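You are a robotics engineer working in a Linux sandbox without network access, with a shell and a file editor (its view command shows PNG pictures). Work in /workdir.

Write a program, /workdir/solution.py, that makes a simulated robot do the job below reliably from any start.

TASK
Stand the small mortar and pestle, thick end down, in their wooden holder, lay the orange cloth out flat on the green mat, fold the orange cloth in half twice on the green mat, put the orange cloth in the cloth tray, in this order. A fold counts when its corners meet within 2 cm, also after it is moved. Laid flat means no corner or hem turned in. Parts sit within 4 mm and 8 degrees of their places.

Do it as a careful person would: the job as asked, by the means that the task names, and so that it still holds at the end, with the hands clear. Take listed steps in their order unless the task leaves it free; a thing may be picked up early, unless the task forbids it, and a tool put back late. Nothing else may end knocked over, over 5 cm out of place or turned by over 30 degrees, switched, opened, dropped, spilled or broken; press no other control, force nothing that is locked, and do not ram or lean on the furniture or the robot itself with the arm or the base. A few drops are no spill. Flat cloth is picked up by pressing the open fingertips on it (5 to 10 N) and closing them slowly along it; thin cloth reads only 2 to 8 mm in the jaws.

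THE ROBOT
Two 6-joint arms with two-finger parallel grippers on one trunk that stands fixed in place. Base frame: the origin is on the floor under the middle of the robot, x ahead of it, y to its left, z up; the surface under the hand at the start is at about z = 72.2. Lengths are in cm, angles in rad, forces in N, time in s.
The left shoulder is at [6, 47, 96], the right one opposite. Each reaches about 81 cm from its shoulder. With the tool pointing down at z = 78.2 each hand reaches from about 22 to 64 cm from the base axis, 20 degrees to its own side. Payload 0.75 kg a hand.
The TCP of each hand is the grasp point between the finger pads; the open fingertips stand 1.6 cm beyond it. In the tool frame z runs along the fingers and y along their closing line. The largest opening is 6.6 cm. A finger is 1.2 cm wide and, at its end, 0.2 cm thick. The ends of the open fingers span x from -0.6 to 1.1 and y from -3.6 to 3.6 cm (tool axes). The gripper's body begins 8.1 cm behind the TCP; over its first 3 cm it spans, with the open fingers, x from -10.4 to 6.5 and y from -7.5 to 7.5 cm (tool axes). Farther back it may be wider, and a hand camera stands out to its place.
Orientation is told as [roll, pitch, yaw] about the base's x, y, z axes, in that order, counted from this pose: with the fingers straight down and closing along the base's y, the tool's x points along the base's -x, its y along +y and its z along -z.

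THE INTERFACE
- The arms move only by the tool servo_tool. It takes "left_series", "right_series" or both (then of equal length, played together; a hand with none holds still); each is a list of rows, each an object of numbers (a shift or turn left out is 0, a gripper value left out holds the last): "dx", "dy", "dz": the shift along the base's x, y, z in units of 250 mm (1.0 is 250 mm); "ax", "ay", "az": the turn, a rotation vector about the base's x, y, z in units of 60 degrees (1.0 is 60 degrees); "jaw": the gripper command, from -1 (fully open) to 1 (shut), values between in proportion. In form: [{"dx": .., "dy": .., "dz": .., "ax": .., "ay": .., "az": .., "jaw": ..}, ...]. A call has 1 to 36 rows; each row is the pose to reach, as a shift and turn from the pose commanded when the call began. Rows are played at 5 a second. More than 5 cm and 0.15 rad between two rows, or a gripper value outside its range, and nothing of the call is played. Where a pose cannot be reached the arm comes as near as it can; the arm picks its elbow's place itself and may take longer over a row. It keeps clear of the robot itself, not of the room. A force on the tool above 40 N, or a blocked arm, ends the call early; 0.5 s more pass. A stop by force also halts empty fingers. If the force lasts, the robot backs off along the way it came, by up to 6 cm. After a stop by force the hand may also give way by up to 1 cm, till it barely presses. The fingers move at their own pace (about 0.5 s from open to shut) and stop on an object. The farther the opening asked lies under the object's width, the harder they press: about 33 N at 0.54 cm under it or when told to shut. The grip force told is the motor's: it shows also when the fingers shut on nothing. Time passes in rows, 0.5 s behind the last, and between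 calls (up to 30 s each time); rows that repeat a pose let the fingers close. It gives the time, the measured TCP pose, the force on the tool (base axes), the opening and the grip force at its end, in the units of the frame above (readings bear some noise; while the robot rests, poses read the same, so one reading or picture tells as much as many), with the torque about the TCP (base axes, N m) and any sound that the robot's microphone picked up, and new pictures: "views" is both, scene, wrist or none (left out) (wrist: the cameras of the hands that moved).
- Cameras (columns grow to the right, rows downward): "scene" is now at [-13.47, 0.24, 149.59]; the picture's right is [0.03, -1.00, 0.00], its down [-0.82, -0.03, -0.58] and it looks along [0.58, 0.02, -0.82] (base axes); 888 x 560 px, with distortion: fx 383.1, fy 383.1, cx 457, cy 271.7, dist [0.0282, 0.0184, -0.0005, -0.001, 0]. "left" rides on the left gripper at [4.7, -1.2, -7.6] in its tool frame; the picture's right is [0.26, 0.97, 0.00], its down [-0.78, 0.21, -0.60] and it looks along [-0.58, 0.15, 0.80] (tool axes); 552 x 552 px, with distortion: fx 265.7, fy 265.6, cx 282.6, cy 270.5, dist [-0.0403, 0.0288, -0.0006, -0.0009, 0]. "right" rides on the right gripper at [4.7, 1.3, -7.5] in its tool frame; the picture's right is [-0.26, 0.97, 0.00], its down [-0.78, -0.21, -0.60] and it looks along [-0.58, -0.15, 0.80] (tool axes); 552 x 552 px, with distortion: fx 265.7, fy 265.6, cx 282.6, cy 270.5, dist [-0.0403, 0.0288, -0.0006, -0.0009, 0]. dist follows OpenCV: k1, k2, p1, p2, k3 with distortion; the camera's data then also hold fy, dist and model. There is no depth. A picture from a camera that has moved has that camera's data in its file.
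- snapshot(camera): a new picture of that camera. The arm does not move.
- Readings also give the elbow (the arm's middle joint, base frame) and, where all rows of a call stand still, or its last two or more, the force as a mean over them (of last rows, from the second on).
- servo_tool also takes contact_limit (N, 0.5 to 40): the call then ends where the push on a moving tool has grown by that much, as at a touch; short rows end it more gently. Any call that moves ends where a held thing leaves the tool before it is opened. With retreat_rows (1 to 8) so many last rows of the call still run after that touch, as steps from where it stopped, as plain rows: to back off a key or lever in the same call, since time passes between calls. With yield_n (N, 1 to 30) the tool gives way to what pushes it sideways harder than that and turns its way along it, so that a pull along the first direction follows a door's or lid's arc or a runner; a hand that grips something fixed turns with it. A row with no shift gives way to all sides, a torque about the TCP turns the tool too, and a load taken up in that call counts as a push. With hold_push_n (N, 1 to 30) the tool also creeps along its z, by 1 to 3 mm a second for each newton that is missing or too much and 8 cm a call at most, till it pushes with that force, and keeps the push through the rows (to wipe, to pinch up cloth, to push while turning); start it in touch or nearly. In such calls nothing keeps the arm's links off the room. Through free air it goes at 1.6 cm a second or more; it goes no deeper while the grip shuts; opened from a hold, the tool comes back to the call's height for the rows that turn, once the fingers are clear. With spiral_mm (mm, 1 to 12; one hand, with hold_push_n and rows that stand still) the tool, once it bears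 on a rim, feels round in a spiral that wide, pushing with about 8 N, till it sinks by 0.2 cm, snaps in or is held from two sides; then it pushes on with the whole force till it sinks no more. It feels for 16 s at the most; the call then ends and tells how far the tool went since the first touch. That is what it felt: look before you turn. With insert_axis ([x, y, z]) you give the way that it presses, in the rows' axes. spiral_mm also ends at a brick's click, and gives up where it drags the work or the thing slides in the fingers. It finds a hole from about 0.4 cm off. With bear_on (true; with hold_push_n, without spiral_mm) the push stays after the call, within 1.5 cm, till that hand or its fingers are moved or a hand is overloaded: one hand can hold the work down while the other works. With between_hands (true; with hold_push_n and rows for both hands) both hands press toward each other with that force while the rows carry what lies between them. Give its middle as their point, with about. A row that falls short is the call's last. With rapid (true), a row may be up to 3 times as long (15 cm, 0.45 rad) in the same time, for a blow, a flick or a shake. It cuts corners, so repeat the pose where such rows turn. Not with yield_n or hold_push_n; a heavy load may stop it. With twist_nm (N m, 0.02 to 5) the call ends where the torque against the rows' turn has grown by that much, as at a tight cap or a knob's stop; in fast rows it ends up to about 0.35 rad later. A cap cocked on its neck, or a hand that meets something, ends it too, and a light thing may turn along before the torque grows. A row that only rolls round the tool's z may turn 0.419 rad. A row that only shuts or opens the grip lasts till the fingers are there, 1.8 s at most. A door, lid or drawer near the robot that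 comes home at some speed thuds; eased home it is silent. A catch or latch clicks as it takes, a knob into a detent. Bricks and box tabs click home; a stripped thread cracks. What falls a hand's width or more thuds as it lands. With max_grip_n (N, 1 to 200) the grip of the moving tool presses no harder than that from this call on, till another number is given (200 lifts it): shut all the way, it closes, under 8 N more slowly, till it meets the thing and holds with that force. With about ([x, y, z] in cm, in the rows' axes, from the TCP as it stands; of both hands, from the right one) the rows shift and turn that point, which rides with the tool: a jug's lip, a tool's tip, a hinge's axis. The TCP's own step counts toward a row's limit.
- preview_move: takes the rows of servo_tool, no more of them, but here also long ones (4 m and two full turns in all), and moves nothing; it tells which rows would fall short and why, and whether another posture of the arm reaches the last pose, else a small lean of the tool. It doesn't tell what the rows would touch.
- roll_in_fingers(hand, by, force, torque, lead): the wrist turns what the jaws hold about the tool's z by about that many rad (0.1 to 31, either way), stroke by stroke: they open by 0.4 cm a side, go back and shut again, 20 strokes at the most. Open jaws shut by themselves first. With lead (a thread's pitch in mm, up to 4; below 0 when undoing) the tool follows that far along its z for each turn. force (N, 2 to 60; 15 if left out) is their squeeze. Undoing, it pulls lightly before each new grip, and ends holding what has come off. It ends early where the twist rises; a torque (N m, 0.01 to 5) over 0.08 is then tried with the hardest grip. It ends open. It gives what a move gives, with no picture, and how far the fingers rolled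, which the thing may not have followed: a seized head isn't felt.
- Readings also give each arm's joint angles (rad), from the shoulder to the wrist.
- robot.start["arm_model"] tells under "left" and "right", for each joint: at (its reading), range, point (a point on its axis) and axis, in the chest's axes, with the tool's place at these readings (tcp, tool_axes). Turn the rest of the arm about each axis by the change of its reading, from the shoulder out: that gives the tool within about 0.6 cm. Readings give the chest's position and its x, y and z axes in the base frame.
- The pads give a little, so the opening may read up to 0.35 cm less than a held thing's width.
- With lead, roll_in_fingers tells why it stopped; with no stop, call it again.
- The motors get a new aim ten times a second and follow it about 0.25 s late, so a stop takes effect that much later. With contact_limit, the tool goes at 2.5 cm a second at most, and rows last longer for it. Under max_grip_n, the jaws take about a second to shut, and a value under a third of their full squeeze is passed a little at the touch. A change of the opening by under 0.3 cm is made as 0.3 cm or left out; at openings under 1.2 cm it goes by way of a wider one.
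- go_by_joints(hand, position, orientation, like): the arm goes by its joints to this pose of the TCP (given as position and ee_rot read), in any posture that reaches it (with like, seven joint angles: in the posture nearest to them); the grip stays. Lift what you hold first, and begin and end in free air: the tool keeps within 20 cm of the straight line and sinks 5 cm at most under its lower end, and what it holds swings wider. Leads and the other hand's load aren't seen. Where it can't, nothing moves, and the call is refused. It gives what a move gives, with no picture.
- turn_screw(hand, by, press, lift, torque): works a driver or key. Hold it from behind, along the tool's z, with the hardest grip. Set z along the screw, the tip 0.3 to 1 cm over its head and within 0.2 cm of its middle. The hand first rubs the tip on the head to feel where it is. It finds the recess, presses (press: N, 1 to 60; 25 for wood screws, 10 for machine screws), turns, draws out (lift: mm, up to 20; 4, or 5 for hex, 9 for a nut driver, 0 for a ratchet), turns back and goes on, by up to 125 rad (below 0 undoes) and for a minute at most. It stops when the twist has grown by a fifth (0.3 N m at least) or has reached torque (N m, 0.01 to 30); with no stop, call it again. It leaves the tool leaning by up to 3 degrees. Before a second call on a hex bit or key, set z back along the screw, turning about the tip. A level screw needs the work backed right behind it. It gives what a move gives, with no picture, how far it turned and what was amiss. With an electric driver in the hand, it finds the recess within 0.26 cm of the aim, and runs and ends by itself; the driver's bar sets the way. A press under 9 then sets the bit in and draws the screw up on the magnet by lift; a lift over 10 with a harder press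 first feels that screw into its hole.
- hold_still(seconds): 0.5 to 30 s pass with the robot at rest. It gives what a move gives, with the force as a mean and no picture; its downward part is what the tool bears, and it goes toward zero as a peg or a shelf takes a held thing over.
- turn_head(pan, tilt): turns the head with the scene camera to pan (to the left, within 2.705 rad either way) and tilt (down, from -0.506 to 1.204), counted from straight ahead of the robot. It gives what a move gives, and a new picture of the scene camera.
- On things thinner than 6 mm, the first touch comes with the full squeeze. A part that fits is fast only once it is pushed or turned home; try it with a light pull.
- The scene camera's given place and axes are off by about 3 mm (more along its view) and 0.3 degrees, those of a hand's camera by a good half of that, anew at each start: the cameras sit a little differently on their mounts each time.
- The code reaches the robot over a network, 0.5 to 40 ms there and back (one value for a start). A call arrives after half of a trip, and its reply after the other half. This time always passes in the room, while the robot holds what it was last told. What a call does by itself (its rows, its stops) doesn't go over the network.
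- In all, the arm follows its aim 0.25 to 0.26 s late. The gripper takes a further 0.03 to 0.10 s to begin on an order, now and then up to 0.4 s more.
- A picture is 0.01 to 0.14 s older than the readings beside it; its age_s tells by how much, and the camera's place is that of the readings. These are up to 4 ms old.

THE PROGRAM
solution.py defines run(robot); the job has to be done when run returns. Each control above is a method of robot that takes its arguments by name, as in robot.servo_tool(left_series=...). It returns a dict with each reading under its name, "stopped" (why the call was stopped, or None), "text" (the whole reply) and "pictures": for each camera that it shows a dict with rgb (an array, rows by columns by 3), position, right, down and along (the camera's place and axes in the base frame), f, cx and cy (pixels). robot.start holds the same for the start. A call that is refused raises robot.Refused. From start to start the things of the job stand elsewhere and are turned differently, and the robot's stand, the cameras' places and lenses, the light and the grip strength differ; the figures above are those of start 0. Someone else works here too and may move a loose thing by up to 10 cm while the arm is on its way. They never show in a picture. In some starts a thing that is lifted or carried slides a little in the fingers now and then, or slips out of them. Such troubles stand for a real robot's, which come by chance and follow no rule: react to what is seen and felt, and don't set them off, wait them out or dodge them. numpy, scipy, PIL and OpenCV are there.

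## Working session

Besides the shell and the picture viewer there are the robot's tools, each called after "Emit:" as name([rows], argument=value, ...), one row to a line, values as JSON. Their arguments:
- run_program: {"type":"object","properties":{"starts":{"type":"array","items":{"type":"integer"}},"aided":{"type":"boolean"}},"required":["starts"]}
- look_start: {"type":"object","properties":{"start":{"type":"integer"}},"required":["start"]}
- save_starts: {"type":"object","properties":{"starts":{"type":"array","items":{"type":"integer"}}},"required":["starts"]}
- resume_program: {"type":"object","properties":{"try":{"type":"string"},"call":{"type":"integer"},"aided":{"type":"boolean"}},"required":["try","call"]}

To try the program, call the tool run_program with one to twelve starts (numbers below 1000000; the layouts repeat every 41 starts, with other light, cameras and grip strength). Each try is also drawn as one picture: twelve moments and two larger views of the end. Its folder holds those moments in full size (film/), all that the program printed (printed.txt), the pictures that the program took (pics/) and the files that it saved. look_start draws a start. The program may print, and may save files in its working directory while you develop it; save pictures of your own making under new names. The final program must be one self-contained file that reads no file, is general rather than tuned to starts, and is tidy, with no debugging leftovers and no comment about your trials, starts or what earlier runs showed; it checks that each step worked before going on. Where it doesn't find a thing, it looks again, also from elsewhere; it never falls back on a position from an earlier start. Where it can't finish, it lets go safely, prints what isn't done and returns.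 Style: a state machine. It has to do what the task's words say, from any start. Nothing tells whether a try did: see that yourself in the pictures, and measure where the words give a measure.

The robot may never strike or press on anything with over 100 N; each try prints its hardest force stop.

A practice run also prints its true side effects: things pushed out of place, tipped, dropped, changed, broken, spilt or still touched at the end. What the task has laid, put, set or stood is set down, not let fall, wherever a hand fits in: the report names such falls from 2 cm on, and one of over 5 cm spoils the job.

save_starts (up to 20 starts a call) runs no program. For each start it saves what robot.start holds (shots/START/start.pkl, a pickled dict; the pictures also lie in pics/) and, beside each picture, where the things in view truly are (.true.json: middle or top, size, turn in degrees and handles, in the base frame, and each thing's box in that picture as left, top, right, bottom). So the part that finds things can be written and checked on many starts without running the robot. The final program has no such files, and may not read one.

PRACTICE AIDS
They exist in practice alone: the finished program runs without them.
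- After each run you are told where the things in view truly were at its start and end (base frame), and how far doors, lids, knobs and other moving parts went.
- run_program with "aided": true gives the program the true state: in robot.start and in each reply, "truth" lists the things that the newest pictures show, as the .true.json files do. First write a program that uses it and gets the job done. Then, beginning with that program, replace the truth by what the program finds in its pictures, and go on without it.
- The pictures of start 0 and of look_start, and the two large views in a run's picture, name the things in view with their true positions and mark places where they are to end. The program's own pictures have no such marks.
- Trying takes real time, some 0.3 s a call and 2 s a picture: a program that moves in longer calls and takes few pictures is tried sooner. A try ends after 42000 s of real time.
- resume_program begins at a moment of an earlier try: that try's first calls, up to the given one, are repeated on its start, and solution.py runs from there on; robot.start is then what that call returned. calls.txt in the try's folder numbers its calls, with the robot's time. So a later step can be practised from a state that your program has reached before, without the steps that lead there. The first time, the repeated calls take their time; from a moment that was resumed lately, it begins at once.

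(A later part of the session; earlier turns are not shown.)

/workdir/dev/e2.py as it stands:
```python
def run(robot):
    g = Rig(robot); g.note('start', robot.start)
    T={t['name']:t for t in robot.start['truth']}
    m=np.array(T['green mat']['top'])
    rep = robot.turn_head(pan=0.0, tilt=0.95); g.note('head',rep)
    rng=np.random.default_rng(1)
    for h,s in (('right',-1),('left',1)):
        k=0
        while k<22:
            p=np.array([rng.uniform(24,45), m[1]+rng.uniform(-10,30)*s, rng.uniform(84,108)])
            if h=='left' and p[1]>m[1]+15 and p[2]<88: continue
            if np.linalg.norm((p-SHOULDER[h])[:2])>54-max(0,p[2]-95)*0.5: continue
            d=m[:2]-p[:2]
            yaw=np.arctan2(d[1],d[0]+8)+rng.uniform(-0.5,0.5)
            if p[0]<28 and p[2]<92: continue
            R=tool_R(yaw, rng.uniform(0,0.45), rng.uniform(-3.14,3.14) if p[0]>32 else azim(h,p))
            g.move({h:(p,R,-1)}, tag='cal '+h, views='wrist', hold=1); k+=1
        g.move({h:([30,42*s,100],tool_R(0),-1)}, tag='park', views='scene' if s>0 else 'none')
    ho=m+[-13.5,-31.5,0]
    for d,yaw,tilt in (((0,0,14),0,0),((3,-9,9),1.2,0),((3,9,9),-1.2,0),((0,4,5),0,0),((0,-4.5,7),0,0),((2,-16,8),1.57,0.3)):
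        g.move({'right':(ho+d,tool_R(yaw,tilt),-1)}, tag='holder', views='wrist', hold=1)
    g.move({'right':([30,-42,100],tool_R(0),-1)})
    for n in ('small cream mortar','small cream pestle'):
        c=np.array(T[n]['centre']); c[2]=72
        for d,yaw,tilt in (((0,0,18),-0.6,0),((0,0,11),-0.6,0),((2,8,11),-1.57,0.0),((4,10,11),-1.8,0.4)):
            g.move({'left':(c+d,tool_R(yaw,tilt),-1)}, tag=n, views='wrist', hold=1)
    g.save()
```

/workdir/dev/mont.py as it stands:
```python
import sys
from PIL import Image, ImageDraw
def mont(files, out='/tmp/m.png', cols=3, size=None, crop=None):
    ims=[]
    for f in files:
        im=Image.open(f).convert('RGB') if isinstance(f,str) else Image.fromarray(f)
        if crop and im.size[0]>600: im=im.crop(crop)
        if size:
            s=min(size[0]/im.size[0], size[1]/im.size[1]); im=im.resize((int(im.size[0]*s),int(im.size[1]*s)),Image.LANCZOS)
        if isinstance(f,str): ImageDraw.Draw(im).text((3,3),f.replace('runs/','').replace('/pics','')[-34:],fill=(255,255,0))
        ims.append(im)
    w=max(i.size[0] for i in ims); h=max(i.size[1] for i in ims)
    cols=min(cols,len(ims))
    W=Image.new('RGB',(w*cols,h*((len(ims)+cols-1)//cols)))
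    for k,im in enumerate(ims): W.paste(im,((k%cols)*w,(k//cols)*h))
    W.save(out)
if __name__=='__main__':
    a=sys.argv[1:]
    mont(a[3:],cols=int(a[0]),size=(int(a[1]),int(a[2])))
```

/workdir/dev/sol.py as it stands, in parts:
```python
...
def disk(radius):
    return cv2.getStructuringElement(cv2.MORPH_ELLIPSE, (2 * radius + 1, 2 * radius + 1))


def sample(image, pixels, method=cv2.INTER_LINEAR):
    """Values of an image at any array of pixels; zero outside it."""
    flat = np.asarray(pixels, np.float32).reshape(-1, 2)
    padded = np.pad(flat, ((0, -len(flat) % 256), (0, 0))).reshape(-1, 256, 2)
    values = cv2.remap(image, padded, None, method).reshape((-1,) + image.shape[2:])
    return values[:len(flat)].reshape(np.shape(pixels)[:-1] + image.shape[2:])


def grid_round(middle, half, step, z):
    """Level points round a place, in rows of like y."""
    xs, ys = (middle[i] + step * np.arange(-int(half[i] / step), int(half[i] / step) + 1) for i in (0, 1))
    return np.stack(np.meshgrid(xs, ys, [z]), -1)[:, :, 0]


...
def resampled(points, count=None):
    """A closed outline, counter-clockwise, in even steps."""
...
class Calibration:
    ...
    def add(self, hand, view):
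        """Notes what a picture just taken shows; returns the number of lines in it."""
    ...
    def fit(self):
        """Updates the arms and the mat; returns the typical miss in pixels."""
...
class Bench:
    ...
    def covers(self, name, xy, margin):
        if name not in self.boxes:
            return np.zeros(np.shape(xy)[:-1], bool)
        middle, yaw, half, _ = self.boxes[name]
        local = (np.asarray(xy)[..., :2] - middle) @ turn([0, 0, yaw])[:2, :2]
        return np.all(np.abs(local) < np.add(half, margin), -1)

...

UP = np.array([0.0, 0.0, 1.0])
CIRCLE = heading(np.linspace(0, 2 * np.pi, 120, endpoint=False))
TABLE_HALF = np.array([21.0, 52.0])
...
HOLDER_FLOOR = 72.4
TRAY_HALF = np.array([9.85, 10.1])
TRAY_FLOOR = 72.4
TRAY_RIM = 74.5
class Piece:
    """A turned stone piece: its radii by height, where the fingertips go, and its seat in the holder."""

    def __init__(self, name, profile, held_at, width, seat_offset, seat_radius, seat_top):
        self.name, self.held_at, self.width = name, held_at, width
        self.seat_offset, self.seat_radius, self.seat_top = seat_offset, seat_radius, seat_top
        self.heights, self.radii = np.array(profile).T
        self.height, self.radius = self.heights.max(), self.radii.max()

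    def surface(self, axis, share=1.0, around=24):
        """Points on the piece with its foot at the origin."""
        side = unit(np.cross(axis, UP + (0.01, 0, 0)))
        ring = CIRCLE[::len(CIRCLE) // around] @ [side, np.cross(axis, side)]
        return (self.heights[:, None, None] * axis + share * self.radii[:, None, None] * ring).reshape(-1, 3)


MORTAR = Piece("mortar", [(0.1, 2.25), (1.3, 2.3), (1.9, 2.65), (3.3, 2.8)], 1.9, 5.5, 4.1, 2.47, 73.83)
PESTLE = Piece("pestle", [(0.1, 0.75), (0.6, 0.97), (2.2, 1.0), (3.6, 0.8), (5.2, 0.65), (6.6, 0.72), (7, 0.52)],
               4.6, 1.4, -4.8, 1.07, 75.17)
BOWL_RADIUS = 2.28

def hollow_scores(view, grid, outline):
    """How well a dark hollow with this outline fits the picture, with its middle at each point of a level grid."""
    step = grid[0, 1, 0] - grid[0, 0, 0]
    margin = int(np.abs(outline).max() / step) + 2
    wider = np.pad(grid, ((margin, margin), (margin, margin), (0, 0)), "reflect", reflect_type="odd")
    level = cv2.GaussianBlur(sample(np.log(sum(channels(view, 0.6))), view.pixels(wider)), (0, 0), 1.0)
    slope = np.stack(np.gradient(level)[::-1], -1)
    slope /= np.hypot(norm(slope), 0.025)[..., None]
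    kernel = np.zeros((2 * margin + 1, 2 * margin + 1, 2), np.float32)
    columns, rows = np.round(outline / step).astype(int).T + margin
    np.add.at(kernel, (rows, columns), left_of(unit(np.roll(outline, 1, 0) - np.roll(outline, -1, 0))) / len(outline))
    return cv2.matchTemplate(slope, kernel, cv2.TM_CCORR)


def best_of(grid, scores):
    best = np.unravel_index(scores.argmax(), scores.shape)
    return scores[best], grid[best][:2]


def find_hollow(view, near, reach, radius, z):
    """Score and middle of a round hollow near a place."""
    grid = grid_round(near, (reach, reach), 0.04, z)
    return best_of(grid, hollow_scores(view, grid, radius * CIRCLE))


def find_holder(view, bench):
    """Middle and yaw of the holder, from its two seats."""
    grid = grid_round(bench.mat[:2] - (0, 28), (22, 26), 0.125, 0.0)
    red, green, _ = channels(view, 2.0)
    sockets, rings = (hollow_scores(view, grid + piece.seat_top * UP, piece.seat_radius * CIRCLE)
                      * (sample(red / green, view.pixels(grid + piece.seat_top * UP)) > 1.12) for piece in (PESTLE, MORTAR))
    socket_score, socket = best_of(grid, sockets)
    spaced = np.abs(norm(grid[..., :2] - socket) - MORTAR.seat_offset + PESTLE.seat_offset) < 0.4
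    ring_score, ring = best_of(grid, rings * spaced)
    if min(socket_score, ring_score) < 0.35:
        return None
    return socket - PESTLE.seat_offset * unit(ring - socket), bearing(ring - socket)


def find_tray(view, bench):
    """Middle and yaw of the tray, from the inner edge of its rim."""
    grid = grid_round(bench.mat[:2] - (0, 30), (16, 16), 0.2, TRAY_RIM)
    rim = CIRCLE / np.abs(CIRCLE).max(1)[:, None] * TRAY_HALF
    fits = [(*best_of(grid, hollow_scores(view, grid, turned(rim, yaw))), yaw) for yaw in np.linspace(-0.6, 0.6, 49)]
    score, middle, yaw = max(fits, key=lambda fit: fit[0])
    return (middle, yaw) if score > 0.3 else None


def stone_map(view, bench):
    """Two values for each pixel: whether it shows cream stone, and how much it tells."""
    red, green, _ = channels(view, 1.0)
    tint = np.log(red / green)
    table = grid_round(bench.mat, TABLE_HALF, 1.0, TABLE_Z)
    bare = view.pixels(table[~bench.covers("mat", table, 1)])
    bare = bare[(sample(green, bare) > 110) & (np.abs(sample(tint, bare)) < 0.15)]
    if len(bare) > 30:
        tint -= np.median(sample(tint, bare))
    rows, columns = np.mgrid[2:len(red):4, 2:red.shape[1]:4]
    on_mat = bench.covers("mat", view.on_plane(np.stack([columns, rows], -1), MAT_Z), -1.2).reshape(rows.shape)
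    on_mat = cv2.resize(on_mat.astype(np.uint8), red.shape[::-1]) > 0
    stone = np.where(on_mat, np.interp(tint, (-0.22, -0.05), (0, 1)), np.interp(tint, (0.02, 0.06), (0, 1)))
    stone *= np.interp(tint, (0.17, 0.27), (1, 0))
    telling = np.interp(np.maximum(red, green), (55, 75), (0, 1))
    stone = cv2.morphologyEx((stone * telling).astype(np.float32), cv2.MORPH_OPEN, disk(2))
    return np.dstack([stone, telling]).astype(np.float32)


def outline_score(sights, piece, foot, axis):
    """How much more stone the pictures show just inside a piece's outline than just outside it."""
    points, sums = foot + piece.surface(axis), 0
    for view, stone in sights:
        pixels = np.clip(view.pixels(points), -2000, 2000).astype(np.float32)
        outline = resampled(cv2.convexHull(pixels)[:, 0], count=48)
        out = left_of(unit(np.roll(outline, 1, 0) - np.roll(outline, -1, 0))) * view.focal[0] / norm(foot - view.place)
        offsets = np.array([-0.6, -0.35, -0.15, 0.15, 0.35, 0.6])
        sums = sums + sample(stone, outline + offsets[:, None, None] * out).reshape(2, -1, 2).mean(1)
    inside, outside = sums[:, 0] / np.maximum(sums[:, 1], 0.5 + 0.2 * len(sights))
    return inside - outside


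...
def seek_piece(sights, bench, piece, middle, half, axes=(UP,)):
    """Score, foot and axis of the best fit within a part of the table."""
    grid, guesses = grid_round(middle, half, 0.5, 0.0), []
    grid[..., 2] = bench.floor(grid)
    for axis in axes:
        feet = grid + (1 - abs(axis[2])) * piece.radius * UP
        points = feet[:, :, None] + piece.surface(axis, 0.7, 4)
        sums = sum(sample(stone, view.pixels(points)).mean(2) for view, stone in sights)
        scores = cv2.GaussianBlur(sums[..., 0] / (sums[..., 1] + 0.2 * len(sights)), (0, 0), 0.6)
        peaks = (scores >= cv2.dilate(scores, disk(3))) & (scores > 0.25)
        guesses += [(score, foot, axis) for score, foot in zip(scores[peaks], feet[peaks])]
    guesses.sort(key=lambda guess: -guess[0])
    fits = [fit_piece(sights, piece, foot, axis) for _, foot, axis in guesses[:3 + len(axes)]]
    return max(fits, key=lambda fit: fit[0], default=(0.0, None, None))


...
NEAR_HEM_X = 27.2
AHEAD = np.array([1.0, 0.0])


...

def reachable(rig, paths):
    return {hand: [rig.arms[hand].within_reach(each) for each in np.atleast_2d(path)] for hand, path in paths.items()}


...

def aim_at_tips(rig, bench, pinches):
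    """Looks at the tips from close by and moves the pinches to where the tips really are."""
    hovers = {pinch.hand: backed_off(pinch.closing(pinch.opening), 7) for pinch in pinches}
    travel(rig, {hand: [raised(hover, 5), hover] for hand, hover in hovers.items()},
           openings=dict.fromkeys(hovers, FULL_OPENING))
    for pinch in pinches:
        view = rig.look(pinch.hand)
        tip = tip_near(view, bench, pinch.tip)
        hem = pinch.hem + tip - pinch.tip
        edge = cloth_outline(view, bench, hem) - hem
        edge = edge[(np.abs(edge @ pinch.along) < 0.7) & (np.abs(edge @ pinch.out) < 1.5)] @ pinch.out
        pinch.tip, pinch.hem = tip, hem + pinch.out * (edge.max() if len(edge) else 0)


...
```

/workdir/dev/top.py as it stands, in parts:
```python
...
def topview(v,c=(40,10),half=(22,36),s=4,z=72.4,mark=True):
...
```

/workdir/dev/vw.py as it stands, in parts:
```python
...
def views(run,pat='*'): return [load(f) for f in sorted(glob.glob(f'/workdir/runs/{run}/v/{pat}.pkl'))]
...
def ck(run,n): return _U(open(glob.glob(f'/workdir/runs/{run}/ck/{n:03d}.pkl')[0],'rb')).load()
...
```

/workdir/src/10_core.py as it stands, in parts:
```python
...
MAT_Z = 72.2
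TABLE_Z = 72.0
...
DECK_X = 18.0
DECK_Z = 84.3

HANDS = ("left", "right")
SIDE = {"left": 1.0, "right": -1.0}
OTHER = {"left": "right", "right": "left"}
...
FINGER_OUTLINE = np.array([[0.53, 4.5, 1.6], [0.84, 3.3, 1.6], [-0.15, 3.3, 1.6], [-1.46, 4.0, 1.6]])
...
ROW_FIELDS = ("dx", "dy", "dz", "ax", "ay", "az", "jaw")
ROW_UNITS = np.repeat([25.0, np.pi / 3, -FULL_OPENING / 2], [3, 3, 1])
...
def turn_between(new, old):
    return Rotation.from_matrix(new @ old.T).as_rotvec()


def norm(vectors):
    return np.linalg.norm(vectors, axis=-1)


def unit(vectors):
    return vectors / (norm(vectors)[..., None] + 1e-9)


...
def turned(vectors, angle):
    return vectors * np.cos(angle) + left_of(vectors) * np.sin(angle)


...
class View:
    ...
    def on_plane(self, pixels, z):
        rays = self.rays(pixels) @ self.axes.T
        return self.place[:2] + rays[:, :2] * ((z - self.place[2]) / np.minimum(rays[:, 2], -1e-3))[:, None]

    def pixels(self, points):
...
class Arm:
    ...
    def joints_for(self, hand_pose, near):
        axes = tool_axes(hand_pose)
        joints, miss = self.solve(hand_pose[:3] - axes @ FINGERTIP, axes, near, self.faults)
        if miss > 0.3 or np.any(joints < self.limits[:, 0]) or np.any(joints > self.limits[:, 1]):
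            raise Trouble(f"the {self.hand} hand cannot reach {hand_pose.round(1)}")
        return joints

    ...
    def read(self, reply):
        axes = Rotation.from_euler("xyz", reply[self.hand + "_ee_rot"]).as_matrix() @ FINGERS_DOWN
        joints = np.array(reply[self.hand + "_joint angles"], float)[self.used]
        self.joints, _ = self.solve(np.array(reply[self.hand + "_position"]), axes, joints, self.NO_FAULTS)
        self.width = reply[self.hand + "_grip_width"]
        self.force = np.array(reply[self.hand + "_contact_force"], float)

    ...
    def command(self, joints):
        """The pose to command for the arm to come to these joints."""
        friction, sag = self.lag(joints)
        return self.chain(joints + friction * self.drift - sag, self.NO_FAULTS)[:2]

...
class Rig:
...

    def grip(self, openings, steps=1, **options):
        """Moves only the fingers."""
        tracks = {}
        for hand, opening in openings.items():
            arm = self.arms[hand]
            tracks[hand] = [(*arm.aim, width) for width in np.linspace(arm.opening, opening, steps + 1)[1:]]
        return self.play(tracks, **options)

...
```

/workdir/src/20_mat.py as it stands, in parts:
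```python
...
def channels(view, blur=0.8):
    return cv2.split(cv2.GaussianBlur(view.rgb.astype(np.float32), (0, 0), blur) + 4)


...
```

```bash
cd /workdir/dev; cat > z.py <<'E'
from vw import *
import time
ims=[]
for d in sorted(glob.glob('/workdir/runs/051_*')):
    r=d.split('/')[-1]; job,_=ck(r,28); b=job.bench
    vs=views(r,'0[34]?_left'); T={t['name']:t for v in vs+views(r,'029*')+views(r,'0[34]?_right') for t in v.truth if 'centre' in t or t['name']=='green mat'}
    off=b.mat[:2]-T['green mat']['top'][:2]
    S=[(v,stone_map(v,b)) for v in vs]; out=[]
    ims+=[np.hstack([vs[1].rgb,(S[1][1][...,[0,0,1]]*(255,255,120)).astype(np.uint8)])[:380]]
    for p in (MORTAR,PESTLE):
        tr=np.array(T['small cream '+p.name]['centre'][:2])+off
        for sub in (S[:1],S[1:2],S[:2],S[:3],S):
            t=time.time(); s,f,a=seek_piece(sub,b,p,b.mat,TABLE_HALF); out.append(f"{s:.2f}/{norm(f[:2]-tr) if s else 9:.2f}")
    print(r,out,round(time.time()-t,1))
    for n,fn in(('wooden mortar holder',find_holder),('cloth tray',find_tray)):
        t=time.time(); print('   ',[(lambda x:None if x is None else np.r_[x[0]-off-T[n]['centre'][:2],x[1]].round(2).tolist())(fn(v,b)) for v in views(r,'029*')+views(r,'0[34]?_right')],round(time.time()-t,1))
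mont(ims,cols=2,size=(828,285))
E
python3 z.py
```

```text
051_start10 ['0.69/0.15', '0.22/20.21', '0.65/0.17', '0.65/0.17', '0.65/0.19', '0.66/0.53', '0.74/0.20', '0.69/0.19', '0.66/0.19', '0.67/0.19'] 0.2
    [[0.18, -0.2, 1.58], [0.12, 0.05, 1.57], None, None, None] 0.4
    [[-19.5, 2.3, 0.0], [-11.3, 0.1, 0.0], [4.1, 18.5, 0.0], [0.3, -0.7, 0.0], [-1.1, -1.3, 0.0]] 3.2
051_start12 ['0.62/0.08', '0.28/35.55', '0.62/0.08', '0.57/0.08', '0.48/0.08', '0.34/6.54', '0.40/25.21', '0.35/23.50', '0.31/6.55', '0.26/6.55'] 0.3
    [[0.38, 0.05, 1.54], [0.12, -0.08, 1.57], None, None, None] 0.4
    [[-19.5, 2.5, 0.0], [-0.9, -0.9, 0.0], [-0.7, -0.1, 0.03], [8.9, -0.7, 0.0], [-0.9, -1.3, 0.0]] 3.2
051_start18 ['0.36/0.86', '0.10/23.08', '0.33/0.80', '0.33/0.80', '0.32/0.79', '0.52/0.32', '0.48/0.29', '0.49/0.32', '0.49/0.32', '0.54/0.34'] 0.2
    [[0.0, -0.2, 1.57], [-0.14, 0.17, 1.6], None, None, None] 0.4
    [[-12.7, 2.3, 0.0], [-11.5, -1.3, 0.03], [-1.3, -0.1, -0.03], [-0.3, -0.9, 0.0], [-1.3, -1.5, -0.03]] 3.3
051_start2 ['0.60/0.22', '0.35/0.16', '0.64/0.19', '0.64/0.19', '0.64/0.20', '0.55/0.35', '0.60/9.54', '0.53/0.36', '0.53/0.36', '0.46/0.37'] 0.2
    [[0.64, 0.3, 1.54], [0.38, -0.2, 1.57], None, None, None] 0.5
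    [[-2.3, 2.9, 0.0], [-0.7, 0.1, 0.0], [-0.5, -0.1, 0.03], [9.1, -0.1, 0.03], [-0.5, -1.3, 0.0]] 3.1
051_start5 ['0.68/0.25', '0.16/28.79', '0.64/0.20', '0.64/0.20', '0.60/0.24', '0.32/6.55', '0.28/6.66', '0.38/6.53', '0.38/6.53', '0.36/6.47'] 0.2
    [[0.19, -0.2, 1.56], [0.31, -0.2, 1.58], None, None, None] 0.4
    [[8.5, -0.3, -0.03], [-0.9, -0.9, 0.0], [-0.5, -0.1, 0.03], [9.1, -0.7, 0.0], [-0.7, -1.3, 0.0]] 3.3
051_start9 ['0.65/0.24', '0.84/0.28', '0.76/0.27', '0.76/0.27', '0.68/0.25', '0.61/0.32', '0.35/5.57', '0.61/0.32', '0.55/0.32', '0.47/0.32'] 0.2
    [[0.0, -0.08, 1.57], [0.0, 0.05, 1.57], [0.18, 0.05, 1.58], None, None] 0.4
    [[-12.5, 2.3, 0.0], [-11.5, -1.5, 0.05], [-1.1, -0.1, -0.03], [-0.1, -0.7, 0.0], [-1.3, -1.5, -0.03]] 3.1
```

View /tmp/m.png

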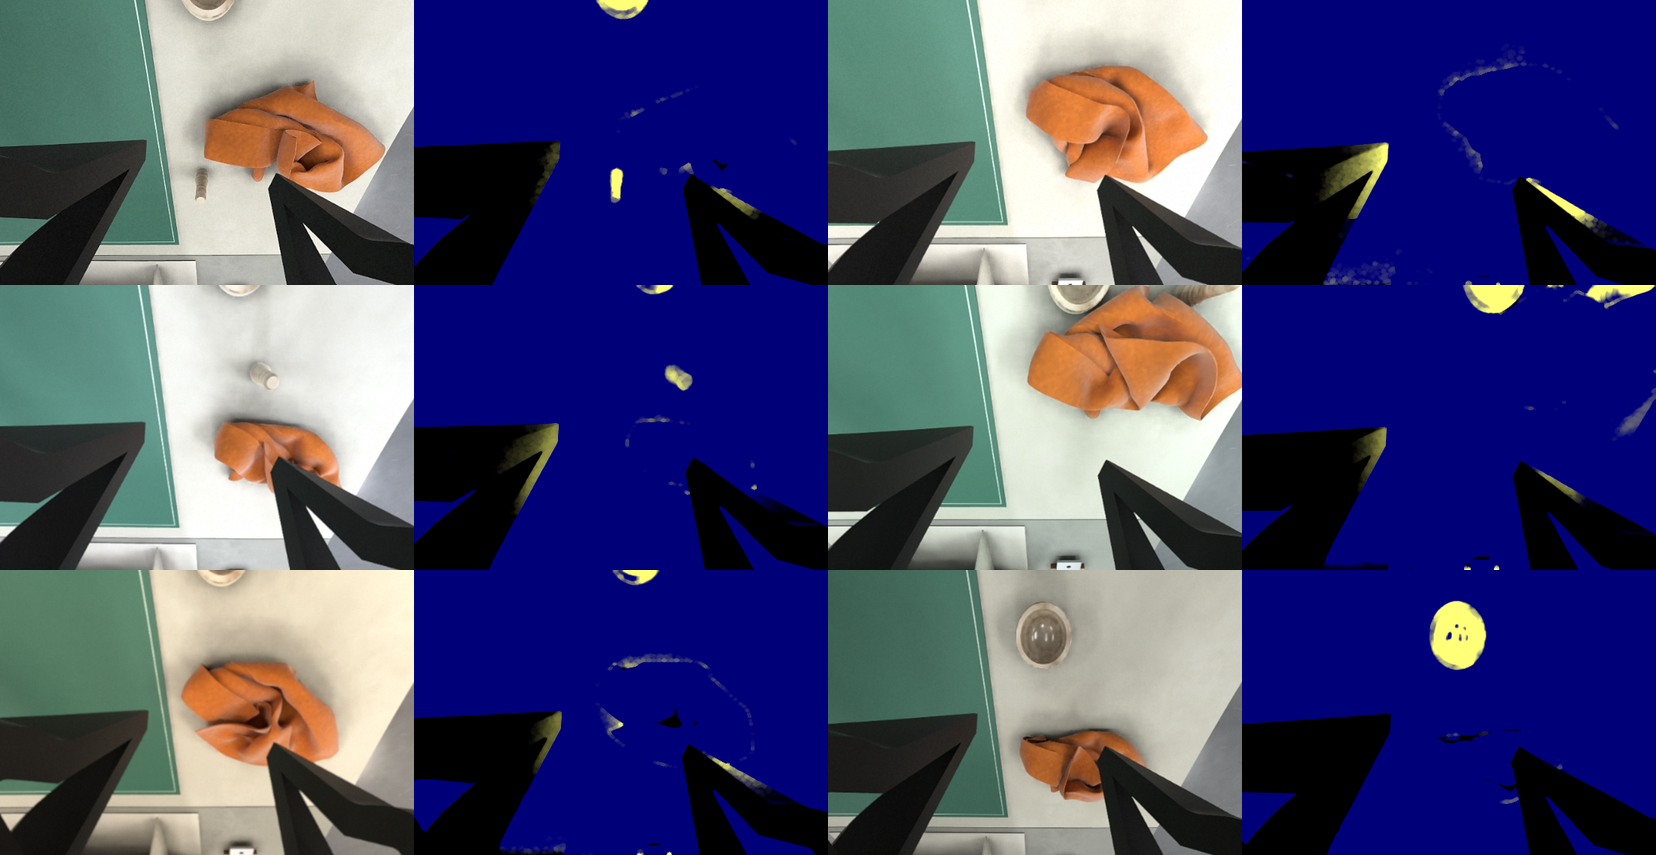

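```bash
cd /workdir/dev; cat > z2.py <<'E'
from vw import *
import top
bins=[50,80,110,140,170,195,215,235,260]; ims=[]
for d in sorted(glob.glob('/workdir/runs/051_*')):
    r=d.split('/')[-1]; job,_=ck(r,28); b=job.bench
    v=views(r,'0[34]?_left')[0]; T={t['name']:t for t in v.truth}
    off=b.mat[:2]-views(r,'029*')[0].truth[[t['name'] for t in views(r,'029*')[0].truth].index('green mat')]['top'][:2]
    R,G,B=channels(v,1.0); a=np.log(R/G)
    m=np.zeros(R.shape,np.uint8); m2=m.copy(); f=np.r_[T['small cream mortar']['centre'][:2]+off,72]
    cv2.fillConvexPoly(m,cv2.convexHull(v.pixels(f+MORTAR.surface(UP,0.92)).astype(np.int32)),1)
    cv2.fillConvexPoly(m2,cv2.convexHull(v.pixels(f+MORTAR.surface(UP,2.0)).astype(np.int32)),1); cv2.fillConvexPoly(m2,cv2.convexHull(v.pixels(f+MORTAR.surface(UP,1.2)).astype(np.int32)),0)
    t=np.median(a[m2>0]); print(r,'table',round(float(t),3),int(np.median(G[m2>0])),'stone',[round(float(np.median((a-t)[k])),3) if (k:=(m>0)&(G>lo)&(G<=hi)).sum()>20 else None for lo,hi in zip(bins,bins[1:])])
    print('     shade',[round(float(np.median((a-t)[k])),3) if (k:=(m2>0)&(G>lo)&(G<=hi)&(abs(a-t)<.1)).sum()>20 else None for lo,hi in zip(bins,bins[1:])])
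    ims+=[top.topview(w,b.mat[:2]+(3.5,-32.5),(14,14),10,74.5,False)[0] for w in views(r,'029*')+views(r,'0[34]?_right')[1:3]]
mont(ims,cols=6)
E
python3 z2.py
```

```text
051_start10 table 0.005 171 stone [0.132, 0.109, 0.086, 0.064, 0.051, 0.036, None, None]
     shade [-0.017, 0.006, 0.004, 0.001, 0.001, -0.0, None, None]
051_start12 table 0.01 204 stone [None, None, 0.108, 0.091, 0.065, 0.068, 0.057, 0.024]
     shade [None, None, 0.015, 0.009, 0.005, 0.003, 0.003, 0.001]
051_start18 table -0.006 234 stone [None, None, 0.101, 0.087, 0.06, 0.041, 0.043, 0.014]
     shade [-0.019, -0.007, -0.003, 0.006, 0.005, 0.003, 0.0, -0.0]
051_start2 table -0.038 206 stone [None, 0.107, 0.097, 0.073, 0.054, 0.052, 0.037, 0.031]
     shade [0.025, 0.01, 0.005, 0.003, 0.001, -0.002, -0.002, None]
051_start5 table 0.062 205 stone [None, 0.112, 0.104, 0.073, 0.06, 0.045, 0.032, None]
     shade [None, None, 0.017, 0.006, 0.002, 0.001, -0.004, None]
051_start9 table 0.009 171 stone [0.041, 0.09, 0.089, 0.056, 0.059, 0.044, None, None]
     shade [0.003, 0.002, 0.004, 0.001, -0.0, -0.0, None, None]
```

View /tmp/m.png

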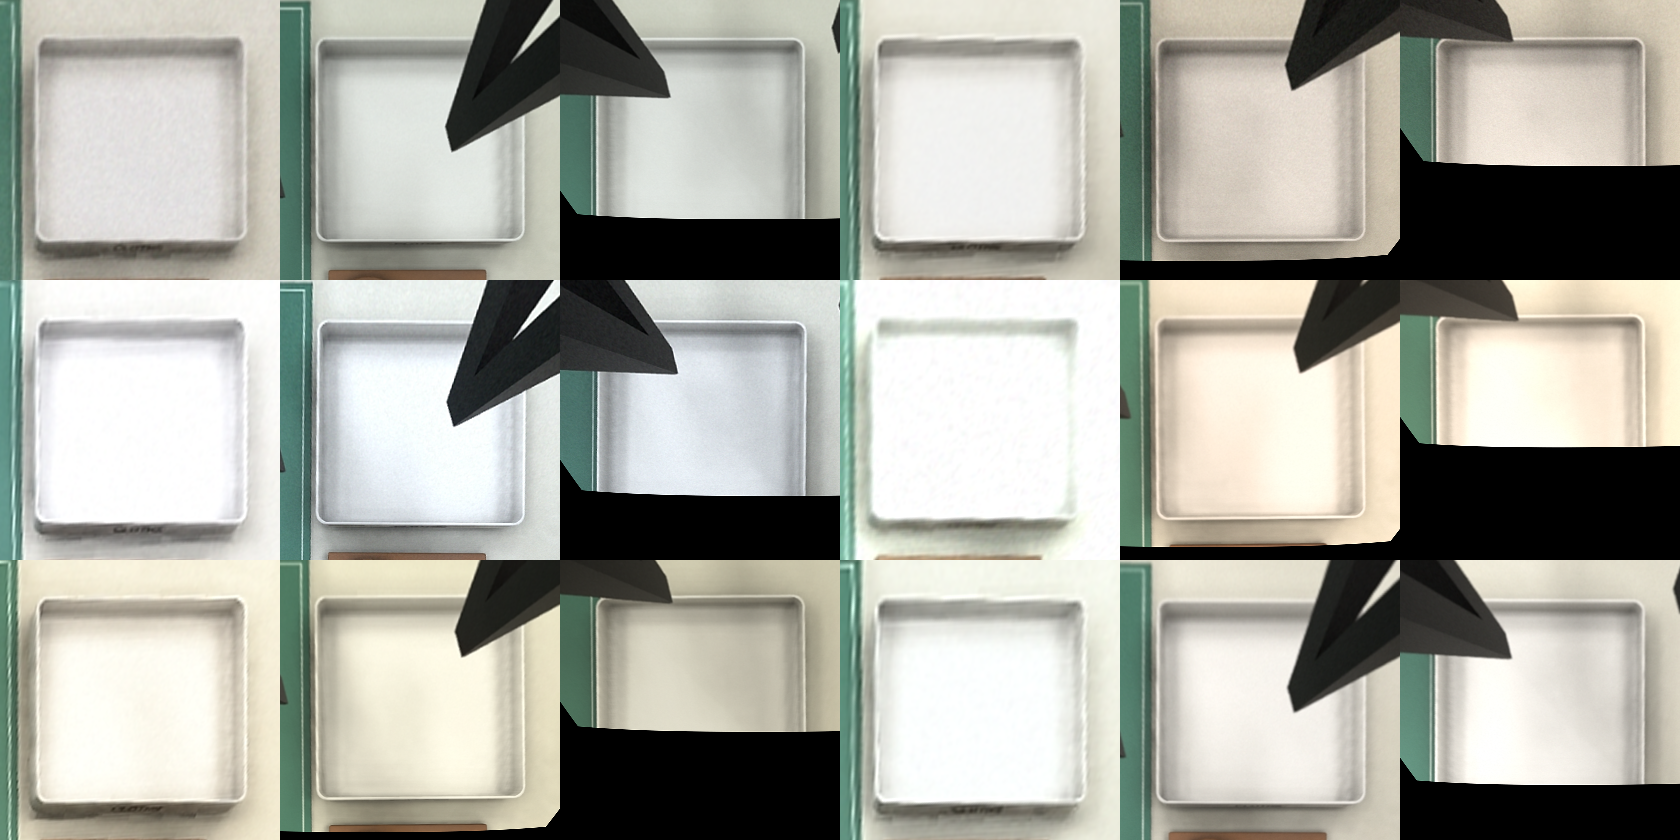

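```bash
cd /workdir && python3 - <<'E'
s=open('src/40_pieces.py').read()
i,j=s.index('def hollow_scores'),s.index('def best_of')
s=s[:i]+'''def outline_scores(view, grid, outline, feature, weights):
    """How well an outline fits a feature of the picture's brightness, with its middle at each point of a level grid."""
    step = grid[0, 1, 0] - grid[0, 0, 0]
    margin = int(np.abs(outline).max() / step) + 2
    wider = np.pad(grid, ((margin, margin), (margin, margin), (0, 0)), "reflect", reflect_type="odd")
    plan = feature(cv2.GaussianBlur(sample(np.log(sum(channels(view, 0.6))), view.pixels(wider)), (0, 0), 0.8))
    kernel = np.zeros((2 * margin + 1,) * 2 + plan.shape[2:], np.float32)
    columns, rows = np.round(outline / step).astype(int).T + margin
    np.add.at(kernel, (rows, columns), weights / len(outline))
    return cv2.matchTemplate(plan, kernel, cv2.TM_CCORR)


def slopes(level):
    slope = np.stack(np.gradient(level)[::-1], -1)
    return slope / np.hypot(norm(slope), 0.025)[..., None]


def bright_lines(level):
    return np.tanh(cv2.morphologyEx(level, cv2.MORPH_TOPHAT, disk(2)) / 0.06)


def hollow_scores(view, grid, radius):
    return outline_scores(view, grid, radius * CIRCLE, slopes, CIRCLE)


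'''+s[j:]
s=s.replace("hollow_scores(view, grid, radius * CIRCLE))","hollow_scores(view, grid, radius))").replace("piece.seat_radius * CIRCLE)","piece.seat_radius)")
i,j=s.index('def find_tray'),s.index('def outline_score(')
s=s[:i]+'''def find_tray(view, bench):
    """Middle and yaw of the tray, from its bright rim."""
    grid = grid_round(bench.mat[:2] - (0, 30), (15, 15), 0.25, TRAY_RIM)
    rim = CIRCLE / np.abs(CIRCLE).max(1)[:, None] * TRAY_HALF
    fits = [(*best_of(grid, outline_scores(view, grid, turned(rim, yaw), bright_lines, 1.0)), yaw)
            for yaw in np.linspace(-0.54, 0.54, 37)]
    score, middle, yaw = max(fits, key=lambda fit: fit[0])
    return (middle, yaw) if score > 0.33 else None


def clear_of_fingers(view):
    """The part of a hand's picture that its open fingers leave free."""
    free = np.ones(view.rgb.shape[:2], np.uint8)
    place, axes = view.tool
    for side in (1, -1):
        outline = view.pixels(place + FINGER_OUTLINE * (1, side, 1) @ axes.T)
        outline[[0, 3]] += 2000 * unit(outline[[0, 3]] - outline[[1, 2]])
        cv2.fillConvexPoly(free, outline.astype(np.int32), 0)
    return cv2.erode(free, disk(8))


def stone_map(view, bench):
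    """Two values for each pixel of a hand's picture: whether it shows cream stone, and how much it tells."""
    red, green, _ = channels(view, 1.0)
    tint = np.log(red / green)
    table = grid_round(bench.mat, TABLE_HALF, 1.0, TABLE_Z)
    bare = view.pixels(table[~bench.covers("mat", table, 1)])
    bare = bare[(np.abs(sample(green, bare) - 175) < 70) & (np.abs(sample(tint, bare)) < 0.15)]
    if len(bare) > 30:
        tint -= np.median(sample(tint, bare))
    rows, columns = np.mgrid[2:len(red):4, 2:red.shape[1]:4]
    on_mat = bench.covers("mat", view.on_plane(np.stack([columns, rows], -1), MAT_Z), -1.2).reshape(rows.shape)
    on_mat = cv2.resize(on_mat.astype(np.uint8), red.shape[::-1]) > 0
    cream = tint / np.interp(green, (100, 160, 250), (0.1, 0.07, 0.025))
    stone = np.where(on_mat, np.interp(tint, (-0.22, -0.05), (0, 1)), np.interp(cream, (0.3, 0.7), (0, 1)))
    stone *= np.interp(tint, (0.17, 0.27), (1, 0))
    telling = np.interp(np.maximum(red, green), (40, 60), (0, 1)) * clear_of_fingers(view)
    stone = cv2.morphologyEx((stone * telling).astype(np.float32), cv2.MORPH_OPEN, disk(2))
    return np.dstack([stone, telling]).astype(np.float32)


def silhouette(view, points):
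    return cv2.convexHull(np.clip(view.pixels(points), -2000, 2000).astype(np.float32))[:, 0]


'''+s[j:]
s=s.replace('''        pixels = np.clip(view.pixels(points), -2000, 2000).astype(np.float32)
        outline = resampled(cv2.convexHull(pixels)[:, 0], count=48)
''','''        outline = resampled(silhouette(view, points), count=48)
''').replace("outline_score(","stone_score(").replace("TRAY_HALF = np.array([9.85, 10.1])","TRAY_HALF = np.array([10.05, 10.3])")
s=s.replace("3.3, 2.8)], 1.9, 5.5,","3.3, 2.8)], 3.1, 5.5,").replace("               4.6, 1.4,","               5.8, 1.4,").replace("where the fingertips go","where it is held").replace("guesses[:3 + len(axes)]","guesses[:5 + len(axes)]")
s=s.replace('''        self.height, self.radius = self.heights.max(), self.radii.max()
''','''        self.height, self.radius = self.heights.max(), self.radii.max()
''')
open('src/40_pieces.py','w').write(s)

s=open('src/10_core.py').read()
s=s.replace('''    def grip(self, openings''','''    def allows(self, hand, poses):
        """Whether the robot lets a hand go through these poses, for all it knows of its own body."""
        arm, rows = self.arms[hand], []
        joints = arm.joints
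        for hand_pose in poses:
            joints = arm.joints_for(hand_pose, joints)
            place, axes = arm.command(joints)
            row = np.r_[place - arm.aim[0], turn_between(axes, arm.aim[1])] / ROW_UNITS[:6]
            rows.append(dict(zip(ROW_FIELDS, row.tolist() + [-1])))
        return "short by" not in self.robot.preview_move(**{hand + "_series": rows})["text"]

    def grip(self, openings''')
open('src/10_core.py','w').write(s)

s=open('src/60_handle.py').read()
i,j=s.index('def reachable'),s.index('def aim_at_tips')
mv=s[i:j]; open('src/60_handle.py','w').write((s[:i]+s[j:]).replace("AHEAD = np.array([1.0, 0.0])\n",""))
open('src/30_bench.py','a').write(mv)
s=open('src/10_core.py').read()
s=s.replace('DECK_Z = 84.3\n','DECK_Z = 84.3\nAHEAD = np.array([1.0, 0.0])\nUP = np.array([0.0, 0.0, 1.0])\n'); open('src/10_core.py','w').write(s)
s=open('src/40_pieces.py').read().replace("UP = np.array([0.0, 0.0, 1.0])\n",""); open('src/40_pieces.py','w').write(s)
E
cat src/*.py > dev/sol.py; cd dev; sed -i 's/for sub in (S\[:1\],S\[1:2\],S\[:2\],S\[:3\],S):/for sub in (S[:1],S):/; s/vs\[1\].rgb,(S\[1\]/vs[0].rgb,(S[0]/' z.py; python3 z.py
```

```text
051_start10 ['0.85/0.10', '0.78/0.11', '0.73/0.18', '0.79/0.20'] 0.2
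    [[0.18, -0.2, 1.58], [0.12, 0.05, 1.57], None, None, None] 0.4
    [[-12.5, 2.5, 0.0], None, [-7.0, 0.0, 0.0], [0.25, 0.0, 0.0], [0.5, 0.0, 0.0]] 1.0
051_start12 ['0.72/0.06', '0.56/0.06', '0.46/29.73', '0.32/0.82'] 0.2
    [[0.38, 0.05, 1.54], [0.12, -0.08, 1.57], None, None, [18.33, 1.82, -0.69]] 0.4
    [[-3.0, 2.75, 0.0], [-9.75, 0.0, -0.06], [-1.25, 0.0, 0.0], [0.25, 0.0, 0.0], None] 1.0
051_start18 ['0.78/0.33', '0.79/0.35', '0.80/0.35', '0.81/0.40'] 0.2
    [[0.0, -0.2, 1.57], [-0.14, 0.17, 1.6], None, None, None] 0.4
    [[-12.75, 2.5, 0.0], None, [-2.25, 0.0, 0.0], [0.0, 0.0, 0.0], None] 1.0
051_start2 ['0.90/0.21', '0.86/0.19', '0.67/0.35', '0.65/0.33'] 0.3
    [[0.64, 0.3, 1.54], [0.38, -0.2, 1.57], None, None, None] 0.4
    [[-3.0, 3.25, 0.0], [-10.5, 0.0, -0.03], [-1.5, 0.0, 0.0], [0.5, -0.25, 0.0], None] 1.0
051_start5 ['0.88/0.21', '0.80/0.16', '0.39/6.58', '0.50/0.38'] 0.2
    [[0.19, -0.2, 1.56], [0.31, -0.2, 1.58], None, None, None] 0.4
    [[-3.25, 2.75, 0.0], [-11.0, 0.25, -0.03], [-1.5, 0.0, 0.0], [0.5, -0.25, 0.0], None] 1.1
051_start9 ['0.58/0.24', '0.81/0.27', '0.69/0.26', '0.53/0.26'] 0.2
    [[0.0, -0.08, 1.57], [0.0, 0.05, 1.57], [0.18, 0.05, 1.58], None, None] 0.4
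    [[-12.5, 2.5, 0.0], None, [-7.75, 0.0, 0.0], [0.25, 0.0, 0.0], [0.25, 0.0, 0.0]] 1.1
```

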